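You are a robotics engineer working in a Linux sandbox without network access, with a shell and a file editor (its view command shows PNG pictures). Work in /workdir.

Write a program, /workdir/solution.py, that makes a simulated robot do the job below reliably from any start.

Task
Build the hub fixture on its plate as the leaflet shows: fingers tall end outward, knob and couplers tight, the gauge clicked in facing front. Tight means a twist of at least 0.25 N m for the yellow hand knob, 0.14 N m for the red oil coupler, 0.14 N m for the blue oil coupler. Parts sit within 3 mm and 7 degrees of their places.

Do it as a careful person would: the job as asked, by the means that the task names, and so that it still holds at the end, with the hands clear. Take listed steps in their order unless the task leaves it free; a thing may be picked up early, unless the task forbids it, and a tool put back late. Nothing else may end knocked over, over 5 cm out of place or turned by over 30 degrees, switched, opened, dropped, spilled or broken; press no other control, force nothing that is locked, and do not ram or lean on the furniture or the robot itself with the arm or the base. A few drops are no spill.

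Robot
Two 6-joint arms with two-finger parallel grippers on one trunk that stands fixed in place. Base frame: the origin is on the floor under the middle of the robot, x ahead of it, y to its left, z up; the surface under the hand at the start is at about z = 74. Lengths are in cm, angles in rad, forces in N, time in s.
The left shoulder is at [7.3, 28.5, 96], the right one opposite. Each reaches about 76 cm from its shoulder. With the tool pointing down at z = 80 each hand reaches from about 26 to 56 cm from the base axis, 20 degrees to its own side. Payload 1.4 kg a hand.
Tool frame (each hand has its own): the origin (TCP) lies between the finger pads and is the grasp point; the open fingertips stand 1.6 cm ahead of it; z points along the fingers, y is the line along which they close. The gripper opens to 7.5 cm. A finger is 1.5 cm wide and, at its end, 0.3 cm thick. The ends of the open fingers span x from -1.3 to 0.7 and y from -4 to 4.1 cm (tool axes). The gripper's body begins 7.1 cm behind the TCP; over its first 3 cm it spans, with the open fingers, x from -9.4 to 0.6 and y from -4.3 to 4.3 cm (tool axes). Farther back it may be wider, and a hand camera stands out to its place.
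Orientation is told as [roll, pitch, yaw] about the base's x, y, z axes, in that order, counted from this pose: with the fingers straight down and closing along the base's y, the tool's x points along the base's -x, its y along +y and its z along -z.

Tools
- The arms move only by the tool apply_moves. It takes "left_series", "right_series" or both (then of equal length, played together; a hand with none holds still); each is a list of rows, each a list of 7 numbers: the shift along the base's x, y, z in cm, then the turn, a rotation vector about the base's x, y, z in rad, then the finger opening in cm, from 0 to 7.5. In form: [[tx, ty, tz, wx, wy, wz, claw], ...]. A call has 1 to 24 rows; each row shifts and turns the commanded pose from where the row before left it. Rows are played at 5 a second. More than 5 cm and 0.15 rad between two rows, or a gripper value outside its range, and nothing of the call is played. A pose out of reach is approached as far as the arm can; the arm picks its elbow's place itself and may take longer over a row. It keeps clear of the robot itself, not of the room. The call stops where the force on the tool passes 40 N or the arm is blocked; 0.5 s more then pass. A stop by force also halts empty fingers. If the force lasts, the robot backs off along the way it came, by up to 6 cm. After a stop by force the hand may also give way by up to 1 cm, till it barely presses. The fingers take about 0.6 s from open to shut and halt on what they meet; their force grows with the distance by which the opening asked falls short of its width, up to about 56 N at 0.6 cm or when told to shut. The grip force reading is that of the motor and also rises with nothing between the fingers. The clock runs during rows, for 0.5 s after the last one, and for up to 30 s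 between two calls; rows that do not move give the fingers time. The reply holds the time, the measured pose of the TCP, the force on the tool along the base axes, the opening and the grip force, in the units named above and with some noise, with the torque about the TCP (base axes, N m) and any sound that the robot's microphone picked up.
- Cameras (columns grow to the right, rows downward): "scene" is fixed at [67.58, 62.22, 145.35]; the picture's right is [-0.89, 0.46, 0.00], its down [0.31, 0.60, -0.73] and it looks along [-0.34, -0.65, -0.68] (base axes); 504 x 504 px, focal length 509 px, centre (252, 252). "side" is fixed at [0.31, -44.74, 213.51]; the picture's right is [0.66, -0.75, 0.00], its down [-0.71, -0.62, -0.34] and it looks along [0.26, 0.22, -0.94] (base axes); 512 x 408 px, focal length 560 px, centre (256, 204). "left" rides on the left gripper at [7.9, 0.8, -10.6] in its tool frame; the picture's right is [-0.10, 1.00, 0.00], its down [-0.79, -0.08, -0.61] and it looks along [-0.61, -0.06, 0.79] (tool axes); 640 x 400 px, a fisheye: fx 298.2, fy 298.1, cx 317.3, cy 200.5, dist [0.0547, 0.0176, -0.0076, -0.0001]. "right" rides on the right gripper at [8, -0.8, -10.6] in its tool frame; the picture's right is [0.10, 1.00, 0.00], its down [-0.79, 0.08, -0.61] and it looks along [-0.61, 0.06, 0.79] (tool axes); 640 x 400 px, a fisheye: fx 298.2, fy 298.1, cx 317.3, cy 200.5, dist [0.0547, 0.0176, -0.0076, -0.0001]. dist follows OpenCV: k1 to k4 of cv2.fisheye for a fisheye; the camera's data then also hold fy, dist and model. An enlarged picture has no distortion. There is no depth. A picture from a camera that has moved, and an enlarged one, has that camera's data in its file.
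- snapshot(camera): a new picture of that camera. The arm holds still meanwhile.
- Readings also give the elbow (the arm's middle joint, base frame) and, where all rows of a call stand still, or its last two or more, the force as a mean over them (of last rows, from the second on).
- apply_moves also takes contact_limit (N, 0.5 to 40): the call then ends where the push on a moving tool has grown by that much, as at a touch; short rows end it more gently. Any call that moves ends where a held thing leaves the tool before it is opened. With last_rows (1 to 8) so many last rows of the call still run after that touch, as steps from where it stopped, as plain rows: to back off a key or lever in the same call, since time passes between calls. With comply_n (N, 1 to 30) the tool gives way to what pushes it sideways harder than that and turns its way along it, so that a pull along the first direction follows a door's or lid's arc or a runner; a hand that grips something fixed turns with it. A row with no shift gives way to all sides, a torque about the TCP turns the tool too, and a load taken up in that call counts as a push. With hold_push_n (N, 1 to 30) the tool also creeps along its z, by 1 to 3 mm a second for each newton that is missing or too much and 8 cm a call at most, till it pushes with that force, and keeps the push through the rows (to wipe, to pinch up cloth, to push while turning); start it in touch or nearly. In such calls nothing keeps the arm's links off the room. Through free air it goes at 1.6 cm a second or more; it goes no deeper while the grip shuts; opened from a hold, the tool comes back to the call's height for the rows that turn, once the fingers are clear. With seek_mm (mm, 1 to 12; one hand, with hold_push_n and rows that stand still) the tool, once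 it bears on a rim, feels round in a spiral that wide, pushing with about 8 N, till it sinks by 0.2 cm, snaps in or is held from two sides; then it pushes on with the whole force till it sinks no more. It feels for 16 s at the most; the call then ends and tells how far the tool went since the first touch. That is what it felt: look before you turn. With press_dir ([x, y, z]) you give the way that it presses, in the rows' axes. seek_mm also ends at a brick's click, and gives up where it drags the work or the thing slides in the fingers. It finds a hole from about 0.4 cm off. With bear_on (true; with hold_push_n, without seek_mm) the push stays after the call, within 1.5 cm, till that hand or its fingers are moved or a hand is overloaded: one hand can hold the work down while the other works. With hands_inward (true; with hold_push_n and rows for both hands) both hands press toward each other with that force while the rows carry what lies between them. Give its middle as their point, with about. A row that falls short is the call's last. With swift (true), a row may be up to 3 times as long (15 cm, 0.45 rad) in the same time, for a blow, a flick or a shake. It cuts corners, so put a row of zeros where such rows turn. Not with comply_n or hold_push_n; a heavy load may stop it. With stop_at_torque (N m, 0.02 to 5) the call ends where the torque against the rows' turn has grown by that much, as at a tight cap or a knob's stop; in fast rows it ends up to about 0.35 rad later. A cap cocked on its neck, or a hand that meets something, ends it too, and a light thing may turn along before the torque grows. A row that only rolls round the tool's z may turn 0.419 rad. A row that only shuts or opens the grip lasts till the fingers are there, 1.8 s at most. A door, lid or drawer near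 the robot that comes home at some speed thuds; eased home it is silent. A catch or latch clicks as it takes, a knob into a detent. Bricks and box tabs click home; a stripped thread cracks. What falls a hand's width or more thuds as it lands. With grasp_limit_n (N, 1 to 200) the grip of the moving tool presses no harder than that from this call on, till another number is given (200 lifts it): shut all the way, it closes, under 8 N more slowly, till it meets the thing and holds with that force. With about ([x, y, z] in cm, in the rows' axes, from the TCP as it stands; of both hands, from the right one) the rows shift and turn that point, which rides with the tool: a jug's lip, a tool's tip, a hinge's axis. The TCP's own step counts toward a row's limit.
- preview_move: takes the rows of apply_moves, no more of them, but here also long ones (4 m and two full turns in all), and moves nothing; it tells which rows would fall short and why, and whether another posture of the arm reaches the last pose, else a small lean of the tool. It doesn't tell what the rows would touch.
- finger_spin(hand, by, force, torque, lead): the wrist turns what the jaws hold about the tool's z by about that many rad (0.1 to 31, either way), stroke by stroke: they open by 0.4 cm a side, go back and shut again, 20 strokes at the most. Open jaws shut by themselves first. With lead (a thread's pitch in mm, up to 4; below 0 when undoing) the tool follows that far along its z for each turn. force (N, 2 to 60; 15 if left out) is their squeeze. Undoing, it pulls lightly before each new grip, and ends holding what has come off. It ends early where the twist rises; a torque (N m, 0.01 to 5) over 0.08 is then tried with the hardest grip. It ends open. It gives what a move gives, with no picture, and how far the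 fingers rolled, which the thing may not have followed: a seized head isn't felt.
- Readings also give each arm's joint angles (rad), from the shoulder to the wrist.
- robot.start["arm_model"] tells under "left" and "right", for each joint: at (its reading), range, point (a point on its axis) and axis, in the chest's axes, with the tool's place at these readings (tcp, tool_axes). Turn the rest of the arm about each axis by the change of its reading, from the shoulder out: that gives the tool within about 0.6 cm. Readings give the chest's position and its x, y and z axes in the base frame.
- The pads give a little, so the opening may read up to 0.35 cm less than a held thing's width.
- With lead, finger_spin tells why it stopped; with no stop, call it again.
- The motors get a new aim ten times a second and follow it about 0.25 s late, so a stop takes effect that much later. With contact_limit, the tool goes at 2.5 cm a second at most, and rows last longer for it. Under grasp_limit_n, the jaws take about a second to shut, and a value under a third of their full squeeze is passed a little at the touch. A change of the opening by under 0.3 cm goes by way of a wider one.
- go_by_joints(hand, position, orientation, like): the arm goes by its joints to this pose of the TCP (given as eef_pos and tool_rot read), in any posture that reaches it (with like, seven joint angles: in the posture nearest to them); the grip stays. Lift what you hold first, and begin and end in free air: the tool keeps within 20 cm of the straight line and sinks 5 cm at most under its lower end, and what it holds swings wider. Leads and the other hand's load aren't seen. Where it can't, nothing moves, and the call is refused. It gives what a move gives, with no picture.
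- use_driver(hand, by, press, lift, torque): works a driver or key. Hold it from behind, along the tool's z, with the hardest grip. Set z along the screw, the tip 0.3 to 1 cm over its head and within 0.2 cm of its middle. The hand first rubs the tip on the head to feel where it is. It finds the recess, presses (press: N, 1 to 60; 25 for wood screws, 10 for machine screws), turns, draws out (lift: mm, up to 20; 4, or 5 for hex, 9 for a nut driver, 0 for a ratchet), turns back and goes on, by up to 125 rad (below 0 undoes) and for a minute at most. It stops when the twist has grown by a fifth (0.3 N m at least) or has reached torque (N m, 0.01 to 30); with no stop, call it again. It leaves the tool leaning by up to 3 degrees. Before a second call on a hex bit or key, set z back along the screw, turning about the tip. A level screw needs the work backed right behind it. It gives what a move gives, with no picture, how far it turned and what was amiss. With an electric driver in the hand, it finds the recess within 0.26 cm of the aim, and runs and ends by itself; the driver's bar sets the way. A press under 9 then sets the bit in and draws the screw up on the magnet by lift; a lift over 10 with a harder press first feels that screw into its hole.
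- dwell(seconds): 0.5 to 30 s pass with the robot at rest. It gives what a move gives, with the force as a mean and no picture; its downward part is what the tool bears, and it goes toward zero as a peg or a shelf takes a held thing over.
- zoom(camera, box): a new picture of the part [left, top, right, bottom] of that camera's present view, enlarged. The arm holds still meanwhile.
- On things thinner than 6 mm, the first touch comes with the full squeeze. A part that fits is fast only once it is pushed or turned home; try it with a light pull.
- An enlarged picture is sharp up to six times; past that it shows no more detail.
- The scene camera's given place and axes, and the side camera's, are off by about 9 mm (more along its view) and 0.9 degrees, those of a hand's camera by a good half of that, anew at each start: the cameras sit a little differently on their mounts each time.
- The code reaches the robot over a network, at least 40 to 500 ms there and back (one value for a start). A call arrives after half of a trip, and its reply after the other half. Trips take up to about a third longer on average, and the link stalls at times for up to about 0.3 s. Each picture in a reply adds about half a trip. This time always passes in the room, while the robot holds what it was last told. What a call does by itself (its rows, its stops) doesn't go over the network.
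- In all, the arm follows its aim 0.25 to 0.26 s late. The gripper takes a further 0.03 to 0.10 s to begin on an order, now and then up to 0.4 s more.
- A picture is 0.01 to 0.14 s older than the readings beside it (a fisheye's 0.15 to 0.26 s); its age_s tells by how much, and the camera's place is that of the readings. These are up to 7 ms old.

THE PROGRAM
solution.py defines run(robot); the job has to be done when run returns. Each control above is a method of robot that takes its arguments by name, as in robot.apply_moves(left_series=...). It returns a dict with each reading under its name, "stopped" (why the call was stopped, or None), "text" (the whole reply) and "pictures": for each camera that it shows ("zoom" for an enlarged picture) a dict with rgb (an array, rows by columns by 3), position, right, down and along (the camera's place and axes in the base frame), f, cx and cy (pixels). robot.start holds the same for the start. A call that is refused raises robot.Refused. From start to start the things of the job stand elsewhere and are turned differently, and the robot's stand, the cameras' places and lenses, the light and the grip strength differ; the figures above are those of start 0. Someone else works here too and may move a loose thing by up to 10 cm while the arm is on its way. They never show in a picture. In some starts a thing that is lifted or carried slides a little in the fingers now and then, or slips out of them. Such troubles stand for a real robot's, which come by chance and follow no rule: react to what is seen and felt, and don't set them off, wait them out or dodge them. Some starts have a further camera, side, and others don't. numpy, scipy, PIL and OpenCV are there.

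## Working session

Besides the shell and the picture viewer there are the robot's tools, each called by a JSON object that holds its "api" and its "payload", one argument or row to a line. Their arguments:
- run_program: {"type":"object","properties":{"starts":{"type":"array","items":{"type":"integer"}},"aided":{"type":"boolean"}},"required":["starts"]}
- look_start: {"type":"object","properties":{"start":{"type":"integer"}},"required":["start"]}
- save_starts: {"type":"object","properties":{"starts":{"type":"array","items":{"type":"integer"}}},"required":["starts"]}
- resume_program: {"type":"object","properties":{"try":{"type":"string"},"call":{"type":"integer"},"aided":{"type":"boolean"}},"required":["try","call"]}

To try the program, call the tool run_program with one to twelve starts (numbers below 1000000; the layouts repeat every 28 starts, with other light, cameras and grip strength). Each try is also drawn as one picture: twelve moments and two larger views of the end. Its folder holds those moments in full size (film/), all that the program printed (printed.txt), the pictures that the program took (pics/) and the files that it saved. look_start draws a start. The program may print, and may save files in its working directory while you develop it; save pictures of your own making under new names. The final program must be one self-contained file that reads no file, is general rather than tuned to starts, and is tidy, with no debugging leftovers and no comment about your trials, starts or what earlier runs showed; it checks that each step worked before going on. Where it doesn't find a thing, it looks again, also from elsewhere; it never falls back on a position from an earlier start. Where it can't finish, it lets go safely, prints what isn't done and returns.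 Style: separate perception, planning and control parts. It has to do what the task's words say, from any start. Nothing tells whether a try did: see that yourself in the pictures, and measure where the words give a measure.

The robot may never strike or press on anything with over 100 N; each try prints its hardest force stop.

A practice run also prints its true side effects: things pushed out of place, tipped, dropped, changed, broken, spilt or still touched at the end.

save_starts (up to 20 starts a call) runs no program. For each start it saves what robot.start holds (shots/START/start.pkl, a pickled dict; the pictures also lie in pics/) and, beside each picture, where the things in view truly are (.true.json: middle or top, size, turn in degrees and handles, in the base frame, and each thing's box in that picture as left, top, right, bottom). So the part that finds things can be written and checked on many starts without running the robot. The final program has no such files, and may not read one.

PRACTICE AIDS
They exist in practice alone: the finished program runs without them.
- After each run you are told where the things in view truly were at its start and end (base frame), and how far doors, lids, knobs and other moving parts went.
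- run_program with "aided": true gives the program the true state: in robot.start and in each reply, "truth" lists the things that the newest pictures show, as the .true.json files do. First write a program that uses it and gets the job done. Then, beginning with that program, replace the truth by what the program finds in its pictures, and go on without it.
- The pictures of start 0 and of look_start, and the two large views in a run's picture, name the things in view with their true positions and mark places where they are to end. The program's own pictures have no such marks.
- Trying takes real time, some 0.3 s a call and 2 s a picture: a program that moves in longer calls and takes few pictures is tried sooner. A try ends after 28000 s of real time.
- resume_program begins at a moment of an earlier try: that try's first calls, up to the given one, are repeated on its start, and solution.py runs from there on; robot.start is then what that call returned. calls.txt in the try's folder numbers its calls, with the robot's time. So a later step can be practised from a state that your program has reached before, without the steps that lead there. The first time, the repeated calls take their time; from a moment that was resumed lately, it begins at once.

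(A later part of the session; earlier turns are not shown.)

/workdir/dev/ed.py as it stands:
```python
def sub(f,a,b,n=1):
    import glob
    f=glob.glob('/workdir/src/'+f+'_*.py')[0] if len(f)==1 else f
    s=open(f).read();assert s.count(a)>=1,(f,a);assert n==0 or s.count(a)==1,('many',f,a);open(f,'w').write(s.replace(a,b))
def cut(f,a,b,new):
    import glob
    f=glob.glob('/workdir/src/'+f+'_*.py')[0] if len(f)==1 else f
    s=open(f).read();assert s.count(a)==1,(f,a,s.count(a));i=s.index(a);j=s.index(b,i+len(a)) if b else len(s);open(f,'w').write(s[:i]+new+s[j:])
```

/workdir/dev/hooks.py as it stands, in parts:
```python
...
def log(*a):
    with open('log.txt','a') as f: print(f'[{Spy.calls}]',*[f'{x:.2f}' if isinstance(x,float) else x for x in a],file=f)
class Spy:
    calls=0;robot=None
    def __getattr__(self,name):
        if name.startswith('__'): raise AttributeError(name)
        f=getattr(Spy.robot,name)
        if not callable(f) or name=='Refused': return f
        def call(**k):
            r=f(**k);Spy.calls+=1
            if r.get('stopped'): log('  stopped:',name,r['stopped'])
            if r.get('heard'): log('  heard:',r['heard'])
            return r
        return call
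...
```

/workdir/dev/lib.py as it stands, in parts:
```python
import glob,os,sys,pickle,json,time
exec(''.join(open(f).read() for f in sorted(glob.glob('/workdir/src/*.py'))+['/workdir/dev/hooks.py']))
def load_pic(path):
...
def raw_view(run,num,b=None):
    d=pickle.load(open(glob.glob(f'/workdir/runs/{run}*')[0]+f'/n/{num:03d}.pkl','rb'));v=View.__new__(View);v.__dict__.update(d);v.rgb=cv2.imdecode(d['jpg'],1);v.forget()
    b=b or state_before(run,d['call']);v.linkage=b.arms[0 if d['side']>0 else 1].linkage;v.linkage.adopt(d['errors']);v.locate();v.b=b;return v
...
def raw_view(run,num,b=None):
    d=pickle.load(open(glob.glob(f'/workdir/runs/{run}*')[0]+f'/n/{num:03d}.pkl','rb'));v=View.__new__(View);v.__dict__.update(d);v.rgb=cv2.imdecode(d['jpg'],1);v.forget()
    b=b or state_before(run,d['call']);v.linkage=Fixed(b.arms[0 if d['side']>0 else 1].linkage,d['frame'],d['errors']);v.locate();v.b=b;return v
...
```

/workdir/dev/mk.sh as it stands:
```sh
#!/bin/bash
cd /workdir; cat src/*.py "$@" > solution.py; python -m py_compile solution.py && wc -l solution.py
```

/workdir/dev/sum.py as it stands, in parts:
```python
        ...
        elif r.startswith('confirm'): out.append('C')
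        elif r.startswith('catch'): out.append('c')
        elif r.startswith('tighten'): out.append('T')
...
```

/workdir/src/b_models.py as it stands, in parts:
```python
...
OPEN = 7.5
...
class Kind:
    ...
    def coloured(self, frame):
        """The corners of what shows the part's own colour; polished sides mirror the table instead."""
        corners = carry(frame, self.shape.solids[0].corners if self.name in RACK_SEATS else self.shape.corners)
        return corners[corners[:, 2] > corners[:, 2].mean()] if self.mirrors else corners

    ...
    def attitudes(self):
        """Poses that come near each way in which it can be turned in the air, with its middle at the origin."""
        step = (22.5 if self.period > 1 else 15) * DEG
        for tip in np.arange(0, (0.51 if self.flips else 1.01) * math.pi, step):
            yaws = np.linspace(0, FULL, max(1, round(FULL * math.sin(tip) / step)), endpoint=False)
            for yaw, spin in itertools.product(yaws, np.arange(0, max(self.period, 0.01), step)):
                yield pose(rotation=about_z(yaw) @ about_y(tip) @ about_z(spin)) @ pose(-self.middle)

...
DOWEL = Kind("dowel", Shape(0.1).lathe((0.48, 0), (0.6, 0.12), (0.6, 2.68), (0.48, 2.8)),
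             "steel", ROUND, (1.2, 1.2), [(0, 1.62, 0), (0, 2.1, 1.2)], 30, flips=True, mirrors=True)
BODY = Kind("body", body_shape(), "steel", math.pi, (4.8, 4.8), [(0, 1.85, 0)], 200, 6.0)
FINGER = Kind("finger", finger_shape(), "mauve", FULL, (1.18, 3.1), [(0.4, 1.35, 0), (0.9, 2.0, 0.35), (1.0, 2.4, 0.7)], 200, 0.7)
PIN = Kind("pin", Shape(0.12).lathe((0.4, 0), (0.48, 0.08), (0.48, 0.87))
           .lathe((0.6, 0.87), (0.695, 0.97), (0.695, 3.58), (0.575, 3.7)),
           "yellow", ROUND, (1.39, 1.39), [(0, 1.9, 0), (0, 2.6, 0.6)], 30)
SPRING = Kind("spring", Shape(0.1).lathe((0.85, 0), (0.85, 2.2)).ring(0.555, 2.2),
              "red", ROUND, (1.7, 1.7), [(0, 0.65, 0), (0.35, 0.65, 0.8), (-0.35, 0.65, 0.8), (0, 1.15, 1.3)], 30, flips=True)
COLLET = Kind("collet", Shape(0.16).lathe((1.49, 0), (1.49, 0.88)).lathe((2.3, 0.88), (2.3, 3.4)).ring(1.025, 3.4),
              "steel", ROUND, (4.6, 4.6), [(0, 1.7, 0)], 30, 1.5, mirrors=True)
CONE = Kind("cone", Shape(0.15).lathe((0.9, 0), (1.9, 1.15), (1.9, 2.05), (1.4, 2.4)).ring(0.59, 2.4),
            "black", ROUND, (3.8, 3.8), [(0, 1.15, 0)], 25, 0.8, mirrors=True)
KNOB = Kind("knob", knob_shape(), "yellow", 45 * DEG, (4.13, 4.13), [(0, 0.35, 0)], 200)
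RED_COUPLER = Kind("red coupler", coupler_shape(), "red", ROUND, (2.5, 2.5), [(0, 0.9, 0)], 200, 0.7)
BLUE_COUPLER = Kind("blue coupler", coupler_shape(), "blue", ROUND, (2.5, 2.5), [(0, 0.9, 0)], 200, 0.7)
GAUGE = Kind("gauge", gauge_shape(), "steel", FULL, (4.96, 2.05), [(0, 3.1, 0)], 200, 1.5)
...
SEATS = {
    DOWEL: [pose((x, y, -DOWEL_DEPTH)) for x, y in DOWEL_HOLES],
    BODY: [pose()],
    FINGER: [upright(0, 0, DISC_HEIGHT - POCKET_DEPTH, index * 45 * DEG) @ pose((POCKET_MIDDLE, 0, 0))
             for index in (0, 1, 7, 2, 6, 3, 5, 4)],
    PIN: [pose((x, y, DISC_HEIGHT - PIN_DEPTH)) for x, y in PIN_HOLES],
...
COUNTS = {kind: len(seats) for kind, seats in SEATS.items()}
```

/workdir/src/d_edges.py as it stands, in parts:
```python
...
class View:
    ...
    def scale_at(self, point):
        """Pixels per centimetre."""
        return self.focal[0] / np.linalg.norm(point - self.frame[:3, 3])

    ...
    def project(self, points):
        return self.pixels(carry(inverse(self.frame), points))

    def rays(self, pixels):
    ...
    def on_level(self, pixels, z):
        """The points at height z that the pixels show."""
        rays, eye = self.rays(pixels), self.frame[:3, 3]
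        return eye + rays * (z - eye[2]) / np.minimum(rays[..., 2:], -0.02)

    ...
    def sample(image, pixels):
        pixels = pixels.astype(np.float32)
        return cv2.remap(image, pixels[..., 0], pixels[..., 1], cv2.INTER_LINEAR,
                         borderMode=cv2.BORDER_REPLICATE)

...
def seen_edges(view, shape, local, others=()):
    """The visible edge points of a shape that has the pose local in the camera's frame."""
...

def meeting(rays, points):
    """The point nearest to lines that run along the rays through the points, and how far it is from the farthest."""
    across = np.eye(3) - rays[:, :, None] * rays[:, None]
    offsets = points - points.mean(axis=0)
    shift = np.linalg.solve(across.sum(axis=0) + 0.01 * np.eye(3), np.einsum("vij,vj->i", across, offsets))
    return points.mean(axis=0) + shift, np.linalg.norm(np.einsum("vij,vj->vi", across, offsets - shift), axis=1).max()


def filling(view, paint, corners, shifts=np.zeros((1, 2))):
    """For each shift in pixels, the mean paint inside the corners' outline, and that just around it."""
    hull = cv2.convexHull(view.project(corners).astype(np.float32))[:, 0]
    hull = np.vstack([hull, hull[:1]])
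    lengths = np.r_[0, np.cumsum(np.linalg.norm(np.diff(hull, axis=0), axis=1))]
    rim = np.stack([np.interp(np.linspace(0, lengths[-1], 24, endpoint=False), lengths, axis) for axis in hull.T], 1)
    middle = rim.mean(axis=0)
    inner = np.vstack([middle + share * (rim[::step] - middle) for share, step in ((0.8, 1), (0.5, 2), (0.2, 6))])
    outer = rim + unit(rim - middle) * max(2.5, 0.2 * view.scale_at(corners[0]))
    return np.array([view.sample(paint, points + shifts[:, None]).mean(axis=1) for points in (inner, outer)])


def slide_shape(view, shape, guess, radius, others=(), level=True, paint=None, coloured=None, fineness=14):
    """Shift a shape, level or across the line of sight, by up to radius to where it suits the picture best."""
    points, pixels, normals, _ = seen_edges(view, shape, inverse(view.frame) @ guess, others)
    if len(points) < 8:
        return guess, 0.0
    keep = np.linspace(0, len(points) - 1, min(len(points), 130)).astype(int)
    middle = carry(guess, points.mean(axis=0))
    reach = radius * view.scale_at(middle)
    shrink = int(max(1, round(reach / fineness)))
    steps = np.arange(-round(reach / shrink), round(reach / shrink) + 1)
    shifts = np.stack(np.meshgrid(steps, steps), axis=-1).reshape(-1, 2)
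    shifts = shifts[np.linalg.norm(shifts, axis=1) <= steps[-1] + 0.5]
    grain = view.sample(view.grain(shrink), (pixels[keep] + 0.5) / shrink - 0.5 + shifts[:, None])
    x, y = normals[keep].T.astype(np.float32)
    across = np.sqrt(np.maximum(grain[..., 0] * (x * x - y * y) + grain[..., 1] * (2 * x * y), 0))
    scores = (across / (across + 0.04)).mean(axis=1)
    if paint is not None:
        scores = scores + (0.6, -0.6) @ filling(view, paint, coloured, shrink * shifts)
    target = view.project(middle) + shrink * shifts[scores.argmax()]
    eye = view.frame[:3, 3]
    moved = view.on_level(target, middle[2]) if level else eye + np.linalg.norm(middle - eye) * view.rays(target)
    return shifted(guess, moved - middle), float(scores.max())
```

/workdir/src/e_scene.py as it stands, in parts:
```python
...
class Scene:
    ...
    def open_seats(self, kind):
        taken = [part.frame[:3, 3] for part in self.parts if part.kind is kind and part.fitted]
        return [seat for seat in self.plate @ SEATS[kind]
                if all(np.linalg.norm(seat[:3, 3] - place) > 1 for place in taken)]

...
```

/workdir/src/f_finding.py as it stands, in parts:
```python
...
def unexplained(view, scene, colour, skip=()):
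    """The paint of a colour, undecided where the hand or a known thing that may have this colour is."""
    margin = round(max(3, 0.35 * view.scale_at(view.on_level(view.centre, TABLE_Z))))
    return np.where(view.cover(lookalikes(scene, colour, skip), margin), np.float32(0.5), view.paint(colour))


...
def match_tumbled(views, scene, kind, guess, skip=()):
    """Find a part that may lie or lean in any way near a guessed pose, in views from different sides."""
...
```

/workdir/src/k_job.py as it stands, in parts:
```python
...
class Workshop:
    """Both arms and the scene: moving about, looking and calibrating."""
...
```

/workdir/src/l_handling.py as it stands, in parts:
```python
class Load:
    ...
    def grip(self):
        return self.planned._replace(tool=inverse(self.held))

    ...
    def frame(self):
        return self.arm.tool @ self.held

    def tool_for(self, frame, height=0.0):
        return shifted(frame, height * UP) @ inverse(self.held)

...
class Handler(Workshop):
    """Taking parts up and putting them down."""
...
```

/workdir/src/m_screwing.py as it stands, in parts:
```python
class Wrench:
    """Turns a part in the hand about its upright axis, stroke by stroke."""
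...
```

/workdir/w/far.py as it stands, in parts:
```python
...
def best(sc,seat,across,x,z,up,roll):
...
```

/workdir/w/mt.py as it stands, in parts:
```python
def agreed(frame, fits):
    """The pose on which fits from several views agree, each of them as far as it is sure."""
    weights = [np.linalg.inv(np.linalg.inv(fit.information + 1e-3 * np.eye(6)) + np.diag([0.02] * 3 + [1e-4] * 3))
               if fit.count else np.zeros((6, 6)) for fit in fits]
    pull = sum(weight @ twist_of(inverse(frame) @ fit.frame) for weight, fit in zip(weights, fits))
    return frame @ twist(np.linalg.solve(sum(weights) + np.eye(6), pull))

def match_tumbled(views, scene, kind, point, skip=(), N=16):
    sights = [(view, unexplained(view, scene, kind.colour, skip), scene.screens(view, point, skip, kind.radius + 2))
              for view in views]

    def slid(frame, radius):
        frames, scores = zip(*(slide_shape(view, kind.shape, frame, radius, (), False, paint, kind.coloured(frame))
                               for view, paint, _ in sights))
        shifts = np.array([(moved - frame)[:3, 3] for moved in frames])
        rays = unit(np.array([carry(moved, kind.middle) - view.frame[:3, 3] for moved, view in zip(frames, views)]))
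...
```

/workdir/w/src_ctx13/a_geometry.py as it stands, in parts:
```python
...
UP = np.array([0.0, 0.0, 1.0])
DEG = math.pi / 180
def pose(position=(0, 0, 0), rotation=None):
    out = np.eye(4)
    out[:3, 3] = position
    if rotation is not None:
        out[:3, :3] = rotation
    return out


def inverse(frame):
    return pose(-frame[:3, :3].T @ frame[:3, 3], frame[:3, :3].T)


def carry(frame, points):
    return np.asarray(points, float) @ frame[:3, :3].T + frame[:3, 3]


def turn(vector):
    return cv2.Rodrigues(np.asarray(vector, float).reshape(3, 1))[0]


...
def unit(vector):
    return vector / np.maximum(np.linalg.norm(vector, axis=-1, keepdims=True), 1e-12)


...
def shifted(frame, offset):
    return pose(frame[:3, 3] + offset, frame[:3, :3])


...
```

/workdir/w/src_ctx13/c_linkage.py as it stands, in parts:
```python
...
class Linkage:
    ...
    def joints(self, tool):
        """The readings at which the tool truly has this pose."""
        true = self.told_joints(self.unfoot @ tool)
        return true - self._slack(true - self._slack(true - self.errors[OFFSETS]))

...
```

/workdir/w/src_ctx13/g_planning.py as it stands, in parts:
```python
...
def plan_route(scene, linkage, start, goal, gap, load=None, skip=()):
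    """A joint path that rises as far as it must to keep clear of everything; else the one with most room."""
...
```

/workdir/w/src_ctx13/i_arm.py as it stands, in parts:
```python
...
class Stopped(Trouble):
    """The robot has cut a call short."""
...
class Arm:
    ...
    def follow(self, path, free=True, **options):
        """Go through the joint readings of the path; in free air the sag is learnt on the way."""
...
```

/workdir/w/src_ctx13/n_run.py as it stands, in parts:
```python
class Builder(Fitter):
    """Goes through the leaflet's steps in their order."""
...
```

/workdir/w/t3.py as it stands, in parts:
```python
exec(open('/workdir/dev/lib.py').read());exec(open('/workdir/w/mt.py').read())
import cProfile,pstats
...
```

```bash
cd /workdir && cat > dev/drop.py <<'EOF'
import random
_rng=random.Random(int(os.getcwd().split('start')[-1]));_left={k:(2 if k is FINGER else 1) for k in SEATS};_P0={DOWEL:.4,BODY:.15,FINGER:.25,PIN:.35,SPRING:.6,COLLET:.6,CONE:.6,KNOB:.6,RED_COUPLER:.45,BLUE_COUPLER:.3,GAUGE:.4}
_bring=Handler.bring
def bring(self,frame,height):
    load=self.load;arm=load.arm
    if _left[load.kind] and _rng.random()<_P0[load.kind]:
        _left[load.kind]-=1
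        path=plan_route(self.scene,arm.linkage,arm.joints,arm.linkage.joints(load.tool_for(frame,height+1.2)),arm.gap,carry(load.held,load.kind.skin),[load.part])
        share=_rng.choice([0,0,0.3,0.6,0.8,0.9,1.0]);k=round(share*len(path))
        if k: arm.follow(path[:k])
        log('DROP',load.kind.name,share,carry(inverse(self.scene.plate),load.frame[:3,3]))
        arm.grip(min(OPEN,load.width+0.5));arm.grip(0)
        raise Stopped('DROP')
    return _bring(self,frame,height)
Handler.bring=bring
Wrench.run_home=lambda self:1.0
_step=Builder.step
def step(self,kind):
    try: _step(self,kind)
    except Trouble as t:
        log('!! GIVEN UP',kind.name);print(t)
        if kind is BODY: raise
        self.scene.parts=[p for p in self.scene.parts if p.fitted or p.kind is not kind];COUNTS[kind]=sum(p.kind is kind for p in self.scene.parts)
Builder.step=step
EOF
cat >> dev/hooks.py <<'EOF'
EOF
python - <<'EOF'
exec(open('/workdir/dev/ed.py').read())
sub('/workdir/dev/hooks.py',"            if r.get('heard')","            if r.get('truth'): Spy.truth=r['truth']\n            if r.get('heard')")
sub('/workdir/dev/hooks.py',"calls=0;robot=None","calls=0;robot=None;truth=None")
sub('/workdir/dev/sum.py',"        elif r.startswith('catch')","        elif r.startswith('examine'): out.append('E')\n        elif r.startswith('catch')")
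EOF
cat >> dev/drop.py <<'EOF'
_examine=Workshop.examine
def examine(self,arm,kind,guess,skip=()):
    m=_examine(self,arm,kind,guess,skip)
    T=Spy.truth if isinstance(Spy.truth,list) else (Spy.truth or {}).get('things',[])
    try: log('  truth',[{k:v for k,v in t.items() if k not in ('box','size','handles','boxes')} for t in T if kind.name.split()[-1] in t['name'] and np.linalg.norm(np.array(t.get('centre',t.get('top',(0,0,0))))-guess[:3,3])<9])
    except Exception as e: log('  truth?',repr(e),str(Spy.truth)[:300])
    return m
Workshop.examine=examine
EOF
cd w; cat > t5.py <<'EOF'
exec(open('/workdir/dev/lib.py').read())
ims=[]
for run,ns,kind,pt in [('047_start115',(294,290,292),FINGER,None),('047_start115',(308,304,306),FINGER,None),('047_start115',(319,315,317),FINGER,None),('047_start115',(328,324,326),FINGER,None),('047_start113',(200,201,208),RED_COUPLER,(22.5,-50.5,73.5))]:
    V=[raw_view(run,n) for n in ns];sc=V[0].b.scene
    sc.parts=[p for p in sc.parts if p.fitted or p.kind is not kind]
    t=time.time();m=match_tumbled(V,sc,kind,pose(pt) if pt else sc.open_seats(kind)[0])
    print(time.time()-t,m.score,m.support,carry(m.frame,kind.middle),m.frame[2,:3],m.frame is not m.seen)
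EOF
timeout 500 python t5.py; cd ..; dev/mk.sh dev/hooks.py dev/drop.py
```

```text
20.782172203063965 0.3494677865410231 0.41936137951387303 [ 43.111 -16.017  77.446] [ 0.648 -0.223 -0.728] False
21.183069229125977 0.43812292477776926 0.5257475097680724 [ 42.209 -15.555  79.3  ] [0. 0. 1.] True
22.81588578224182 0.7331300635696578 0.8797560644433817 [ 42.408 -15.705  78.533] [-0.95   0.002 -0.313] False
21.60598373413086 0.6328433457462267 0.7594120363047324 [ 42.042 -15.686  78.57 ] [-0.935 -0.007 -0.354] False
10.158996105194092 0.6956201967239379 0.5176986133030322 [ 22.511 -50.52   75.554] [-0.984  0.174 -0.025] False
2816 solution.py
```

```bash
cd /workdir/w; cat > t6.py <<'EOF'
exec(open('/workdir/dev/lib.py').read());exec(open('/workdir/w/mt.py').read().replace('def agreed','def agreed0').replace('def match_tumbled','def mt0'))
kind=FINGER;rng=np.random.default_rng(0)
sets=[(294,290,292),(308,304,306),(319,315,317),(328,324,326)]
if not os.path.exists('tr.pkl'):
    TR=[]
    for ns in sets:
        V=[raw_view('047_start115',n) for n in ns];sc=V[0].b.scene;sc.parts=[p for p in sc.parts if p.fitted or p.kind is not kind]
        TR.append(mt0(V,sc,kind,carry(sc.open_seats(kind)[0],kind.middle),N=4).frame)
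    pickle.dump(TR,open('tr.pkl','wb'))
TR=pickle.load(open('tr.pkl','rb'));A=list(kind.attitudes())
for ns,true in zip(sets,TR):
    V=[raw_view('047_start115',n) for n in ns];sc=V[0].b.scene;sc.parts=[p for p in sc.parts if p.fitted or p.kind is not kind]
    point=carry(sc.open_seats(kind)[0],kind.middle)
    sights=[(v,unexplained(v,sc,'mauve')) for v in V]
    def slid(frame,radius,sights,fine):
        frames, scores = zip(*(slide_shape(view, kind.shape, frame, radius, (), False, paint, kind.coloured(frame), fine) for view, paint in sights))
        middles = np.array([carry(moved, kind.middle) for moved in frames])
        middle, miss = meeting(unit(middles - [view.frame[:3, 3] for view, _ in sights]), middles)
        return np.mean(scores) - 0.15 * miss, shifted(frame, middle - carry(frame, kind.middle))
    rand=[shifted(A[i],point) for i in rng.choice(len(A),100)]
    near=[shifted(pose(rotation=turn(unit(rng.normal(size=3))*12*DEG)@true[:3,:3])@pose(-kind.middle),point) for _ in range(10)]
    print(ns,'true off',carry(true,kind.middle)-point)
    for radius,fine,k in ((2,8,2),(2,8,3),(2,14,2),(2,14,3),(1.4,8,3),(1.4,10,3)):
        t=time.time();r=np.array([slid(f,radius,sights[-k:],fine)[0] for f in rand]);t=time.time()-t;n=[slid(f,radius,sights[-k:],fine) for f in near]
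        print('  ',radius,fine,k,'%.0fs'%(t*13),'rank%',[int((r>s).sum()) for s,_ in n],'err',np.round([np.linalg.norm(carry(f,kind.middle)-carry(true,kind.middle)) for _,f in n],1))
EOF
timeout 570 python t6.py | grep -v "^   [0-9]* 0\.\|^time"
```

```text
(294, 290, 292) true off [0.196 0.253 0.574]
   2 8 2 18s rank% [68, 27, 10, 2, 24, 9, 66, 11, 27, 88] err [1.6 3.1 0.4 3.2 1.7 0.3 1.6 0.4 3.4 2.5]
   2 8 3 26s rank% [35, 45, 4, 26, 1, 0, 35, 0, 49, 62] err [0.8 0.8 0.4 0.4 1.  0.3 0.8 0.2 0.7 0.7]
   2 14 2 27s rank% [69, 67, 1, 4, 62, 9, 69, 23, 59, 25] err [1.6 0.9 0.6 0.4 1.5 0.2 1.6 0.8 1.  0.4]
   2 14 3 41s rank% [25, 15, 1, 1, 12, 1, 25, 3, 12, 2] err [0.6 0.3 0.3 0.3 0.8 0.2 0.6 0.3 0.5 0.4]
   1.4 8 3 26s rank% [15, 7, 1, 0, 7, 1, 15, 5, 8, 5] err [0.3 1.4 0.3 0.2 1.  0.3 0.3 0.4 1.  0.3]
   1.4 10 3 35s rank% [25, 11, 1, 1, 7, 1, 25, 2, 9, 1] err [0.6 0.3 0.3 0.2 0.9 0.2 0.6 0.3 0.5 0.3]
(308, 304, 306) true off [-0.176  0.214  0.6  ]
   2 8 2 16s rank% [8, 15, 6, 2, 5, 0, 39, 0, 0, 0] err [2.5 2.3 1.  0.4 1.  2.8 2.1 2.8 2.8 2.8]
   2 8 3 18s rank% [13, 19, 2, 0, 1, 26, 36, 19, 19, 30] err [0.3 0.7 0.9 0.5 0.9 0.4 0.5 0.4 0.4 0.4]
   2 14 2 25s rank% [4, 2, 11, 35, 8, 4, 17, 3, 3, 4] err [2.3 0.2 1.  2.1 1.  0.3 2.1 0.4 0.4 0.3]
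   2 14 3 30s rank% [7, 0, 0, 24, 0, 0, 17, 0, 0, 0] err [0.5 0.1 1.  0.5 0.9 0.3 0.7 0.3 0.3 0.3]
   1.4 8 3 25s rank% [0, 0, 0, 0, 0, 0, 8, 0, 0, 0] err [0.6 0.1 0.9 0.3 1.  0.3 0.5 0.3 0.3 0.3]
   1.4 10 3 35s rank% [0, 0, 0, 0, 0, 0, 0, 0, 0, 0] err [0.1 0.2 0.2 0.3 0.9 0.4 0.2 0.2 0.3 0.3]
(319, 315, 317) true off [ 0.028 -0.024  0.231]
   2 8 2 16s rank% [1, 1, 0, 1, 12, 0, 5, 1, 3, 0] err [0.2 0.4 0.5 0.6 0.1 0.3 0.3 0.4 0.1 0.3]
   2 8 3 25s rank% [0, 0, 0, 0, 0, 27, 0, 0, 33, 0] err [0.2 0.2 0.3 0.4 0.3 0.5 0.3 0.4 1.  0.3]
   2 14 2 31s rank% [0, 0, 0, 0, 0, 0, 0, 0, 0, 0] err [0.  0.2 0.3 0.4 0.2 0.3 0.2 0.4 0.5 0.3]
   2 14 3 42s rank% [0, 0, 0, 0, 0, 0, 0, 0, 0, 0] err [0.1 0.2 0.3 0.3 0.2 0.2 0.2 0.4 0.2 0.3]
   1.4 8 3 16s rank% [0, 0, 0, 0, 0, 0, 0, 0, 0, 0] err [0.1 0.1 0.3 0.2 0.2 0.2 0.2 0.3 0.1 0.3]
   1.4 10 3 32s rank% [0, 0, 0, 0, 0, 0, 0, 0, 0, 0] err [0.1 0.2 0.3 0.3 0.2 0.3 0.2 0.4 0.2 0.3]
(328, 324, 326) true off [-0.338 -0.005  0.269]
   2 8 2 19s rank% [7, 5, 1, 1, 28, 1, 1, 4, 1, 38] err [1.7 2.1 0.4 0.3 1.5 0.4 0.4 0.3 0.3 2.4]
   2 8 3 27s rank% [4, 8, 0, 24, 6, 0, 0, 0, 0, 28] err [0.7 0.7 0.4 0.4 0.2 0.4 0.3 0.3 0.3 0.6]
   2 14 2 30s rank% [2, 0, 0, 0, 0, 0, 0, 2, 0, 4] err [0.2 0.3 0.4 0.3 0.2 0.4 0.3 0.3 0.3 0.1]
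   2 14 3 44s rank% [0, 0, 0, 0, 0, 0, 0, 0, 0, 0] err [0.3 0.3 0.6 0.3 0.5 0.6 0.3 0.2 0.3 0.2]
   1.4 8 3 28s rank% [0, 0, 0, 16, 0, 0, 0, 0, 0, 12] err [0.1 0.3 0.3 0.4 0.3 0.3 0.4 0.2 0.2 0.6]
   1.4 10 3 34s rank% [0, 0, 0, 0, 0, 0, 0, 0, 0, 0] err [0.3 0.4 0.6 0.2 0.4 0.7 0.3 0.2 0.2 0.2]
```

```bash
cd /workdir && python - <<'EOF'
exec(open('dev/ed.py').read())
cut('d','def slide_shape(',None,'''def suits(view, shape, frame, shifts, shrink, others=(), paint=None, coloured=None):
    """How well a shape suits the picture, made smaller by a factor, when it is moved by each of the shifts in pixels."""
    _, pixels, normals, _ = seen_edges(view, shape, inverse(view.frame) @ frame, others)
    if len(pixels) < 8:
        return np.zeros(len(shifts))
    keep = np.linspace(0, len(pixels) - 1, min(len(pixels), 130)).astype(int)
    grain = view.sample(view.grain(shrink), np.float32((pixels[keep] + 0.5) / shrink - 0.5) + np.float32(shifts / shrink)[:, None])
    x, y = normals[keep].T.astype(np.float32)
    across = np.sqrt(np.maximum(grain[..., 0] * (x * x - y * y) + grain[..., 1] * (2 * x * y), 0))
    scores = (across / (across + 0.04)).mean(axis=1)
    return scores if paint is None else scores + (0.6, -0.6) @ filling(view, paint, coloured, shifts)


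@functools.lru_cache(maxsize=None)
def ball(radius, dimensions):
    """The points of a grid that lie within so many steps of its origin."""
    steps = np.array(list(itertools.product(range(-radius, radius + 1), repeat=dimensions)))
    return steps[np.linalg.norm(steps, axis=1) <= radius + 0.5]


def slide_shape(view, shape, guess, radius, others=(), level=True, paint=None, coloured=None):
    """Shift a shape, level or across the line of sight, by up to radius to where it suits the picture best."""
    points = seen_edges(view, shape, inverse(view.frame) @ guess, others)[0]
    if len(points) < 8:
        return guess, 0.0
    middle = carry(guess, points.mean(axis=0))
    reach = radius * view.scale_at(middle)
    shrink = int(max(1, round(reach / 14)))
    shifts = shrink * ball(round(reach / shrink), 2)
    scores = suits(view, shape, guess, shifts, shrink, others, paint, coloured)
    target, eye = view.project(middle) + shifts[scores.argmax()], view.frame[:3, 3]
    moved = view.on_level(target, middle[2]) if level else eye + np.linalg.norm(middle - eye) * view.rays(target)
    return shifted(guess, moved - middle), float(scores.max())


''')
sub('d','''def suits(view, shape, frame, shifts, shrink, others=(), paint=None, coloured=None):
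    """How well a shape suits the picture, made smaller by a factor, when it is moved by each of the shifts in pixels."""
    _, pixels, normals, _ = seen_edges(view, shape, inverse(view.frame) @ frame, others)
''','''def suits(view, pixels, normals, shifts, shrink, paint=None, coloured=None):
    """How well edges suit the picture, made smaller by a factor, when they are moved by each of the shifts in pixels."""
''')
sub('d','    points = seen_edges(view, shape, inverse(view.frame) @ guess, others)[0]\n','    points, pixels, normals, _ = seen_edges(view, shape, inverse(view.frame) @ guess, others)\n')
sub('d','suits(view, shape, guess, shifts, shrink, others, paint, coloured)','suits(view, pixels, normals, shifts, shrink, paint, coloured)')
cut('d','def meeting(','def filling(','')
EOF
cd w; cat > t7.py <<'EOF'
exec(open('/workdir/dev/lib.py').read())
kind=FINGER;rng=np.random.default_rng(0)
sets=[(294,290,292),(308,304,306),(319,315,317),(328,324,326)]
TR=pickle.load(open('tr.pkl','rb'));A=list(kind.attitudes())
for ns,true in zip(sets,TR):
    V=[raw_view('047_start115',n) for n in ns];sc=V[0].b.scene;sc.parts=[p for p in sc.parts if p.fitted or p.kind is not kind]
    point=carry(sc.open_seats(kind)[0],kind.middle)
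    sights=[(v,unexplained(v,sc,'mauve')) for v in V]
    def slid(frame,step,n,blur):
        shifts,middle=step*ball(n,3),carry(frame,kind.middle)
        scores=sum(suits(view,*seen_edges(view,kind.shape,inverse(view.frame)@frame)[1:3],view.project(middle+shifts)-view.project(middle),max(1,round(blur*step*view.scale_at(point))),paint,kind.coloured(frame)) for view,paint in sights)
        return scores.max(),shifted(frame,shifts[scores.argmax()])
    rand=[shifted(A[i],point) for i in rng.choice(len(A),100)]
    near=[shifted(pose(rotation=turn(unit(rng.normal(size=3))*12*DEG)@true[:3,:3])@pose(-kind.middle),point) for _ in range(10)]
    print(ns,'true off',carry(true,kind.middle)-point)
    for step,k,blur in ((.4,4,.7),(.4,4,.45),(.4,4,.3),(.32,5,.7),(.32,5,.45)):
        t=time.time();r=np.array([slid(f,step,k,blur)[0] for f in rand]);t=time.time()-t;n=[slid(f,step,k,blur) for f in near]
        print('  ',step,k,blur,'%.0fs'%(t*13),'rank%',[int((r>s).sum()) for s,_ in n],'err',np.round([np.linalg.norm(carry(f,kind.middle)-carry(true,kind.middle)) for _,f in n],1))
EOF
timeout 570 python t7.py
```

```text
(294, 290, 292) true off [0.196 0.253 0.574]
   0.4 4 0.7 25s rank% [18, 21, 7, 0, 7, 3, 18, 7, 8, 29] err [2.2 1.8 0.4 0.4 0.9 0.3 2.2 0.9 1.4 0.3]
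   0.4 4 0.45 29s rank% [9, 9, 4, 0, 11, 0, 9, 0, 12, 9] err [1.8 0.3 0.4 0.4 0.9 0.3 1.8 0.7 1.4 0.3]
   0.4 4 0.3 29s rank% [9, 5, 3, 2, 10, 0, 9, 0, 9, 4] err [0.3 0.3 0.4 0.4 1.4 0.3 0.3 0.7 0.3 0.3]
   0.32 5 0.7 44s rank% [8, 13, 5, 2, 12, 1, 8, 3, 8, 24] err [1.6 1.6 0.3 0.3 0.9 0.2 1.6 0.8 1.6 0.4]
   0.32 5 0.45 46s rank% [5, 10, 3, 0, 11, 0, 5, 0, 6, 3] err [0.2 0.4 0.3 0.3 1.9 0.2 0.2 0.8 0.4 0.4]
(308, 304, 306) true off [-0.176  0.214  0.6  ]
   0.4 4 0.7 34s rank% [1, 5, 6, 1, 6, 3, 18, 0, 1, 2] err [0.7 0.7 0.4 0.4 0.4 0.3 0.3 0.4 0.4 0.3]
   0.4 4 0.45 33s rank% [0, 5, 0, 0, 0, 2, 14, 0, 0, 2] err [0.4 0.7 0.4 0.4 0.4 0.4 0.4 0.4 0.4 0.4]
   0.4 4 0.3 32s rank% [0, 4, 0, 1, 0, 4, 5, 0, 0, 4] err [0.3 0.7 0.4 0.4 0.4 0.4 0.4 0.4 0.4 0.4]
   0.32 5 0.7 45s rank% [3, 0, 0, 0, 1, 2, 20, 0, 0, 1] err [0.4 0.2 0.2 0.3 0.2 0.4 0.2 0.4 0.4 0.4]
   0.32 5 0.45 48s rank% [0, 0, 0, 0, 0, 0, 9, 0, 0, 0] err [0.3 0.2 0.2 0.4 0.2 0.4 0.4 0.4 0.4 0.4]
(319, 315, 317) true off [ 0.028 -0.024  0.231]
   0.4 4 0.7 30s rank% [0, 2, 0, 5, 2, 4, 3, 5, 0, 0] err [0.2 0.2 0.5 0.4 0.2 0.4 0.2 0.4 0.2 0.4]
   0.4 4 0.45 30s rank% [0, 0, 0, 0, 0, 0, 0, 0, 0, 0] err [0.2 0.2 0.5 0.4 0.2 0.4 0.2 0.8 0.2 0.4]
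   0.4 4 0.3 32s rank% [0, 0, 0, 0, 0, 0, 0, 0, 0, 0] err [0.2 0.2 0.5 0.2 0.2 0.4 0.2 0.7 0.2 0.4]
   0.32 5 0.7 47s rank% [0, 0, 0, 0, 0, 0, 0, 0, 0, 0] err [0.1 0.2 0.5 0.5 0.1 0.3 0.4 0.6 0.2 0.5]
   0.32 5 0.45 45s rank% [0, 0, 0, 0, 0, 0, 0, 0, 0, 0] err [0.1 0.2 0.4 0.5 0.1 0.3 0.1 0.5 0.2 0.5]
(328, 324, 326) true off [-0.338 -0.005  0.269]
   0.4 4 0.7 32s rank% [0, 0, 0, 2, 8, 0, 1, 2, 2, 0] err [0.1 0.4 0.4 0.4 0.3 0.4 0.7 0.7 0.4 0.1]
   0.4 4 0.45 31s rank% [0, 0, 0, 0, 1, 0, 0, 0, 0, 0] err [0.1 0.1 0.4 0.4 0.6 0.4 0.7 0.3 0.4 0.1]
   0.4 4 0.3 31s rank% [0, 0, 0, 0, 0, 0, 0, 0, 0, 0] err [0.1 0.1 0.5 0.4 0.1 0.4 0.7 0.1 0.4 0.1]
   0.32 5 0.7 48s rank% [0, 0, 0, 0, 0, 0, 0, 0, 0, 0] err [0.1 0.1 0.3 0.3 0.4 0.3 0.5 0.5 0.3 0.1]
   0.32 5 0.45 43s rank% [0, 0, 0, 0, 0, 0, 0, 0, 0, 0] err [0.1 0.1 0.7 0.3 0.4 0.3 0.5 0.5 0.3 0.4]
```

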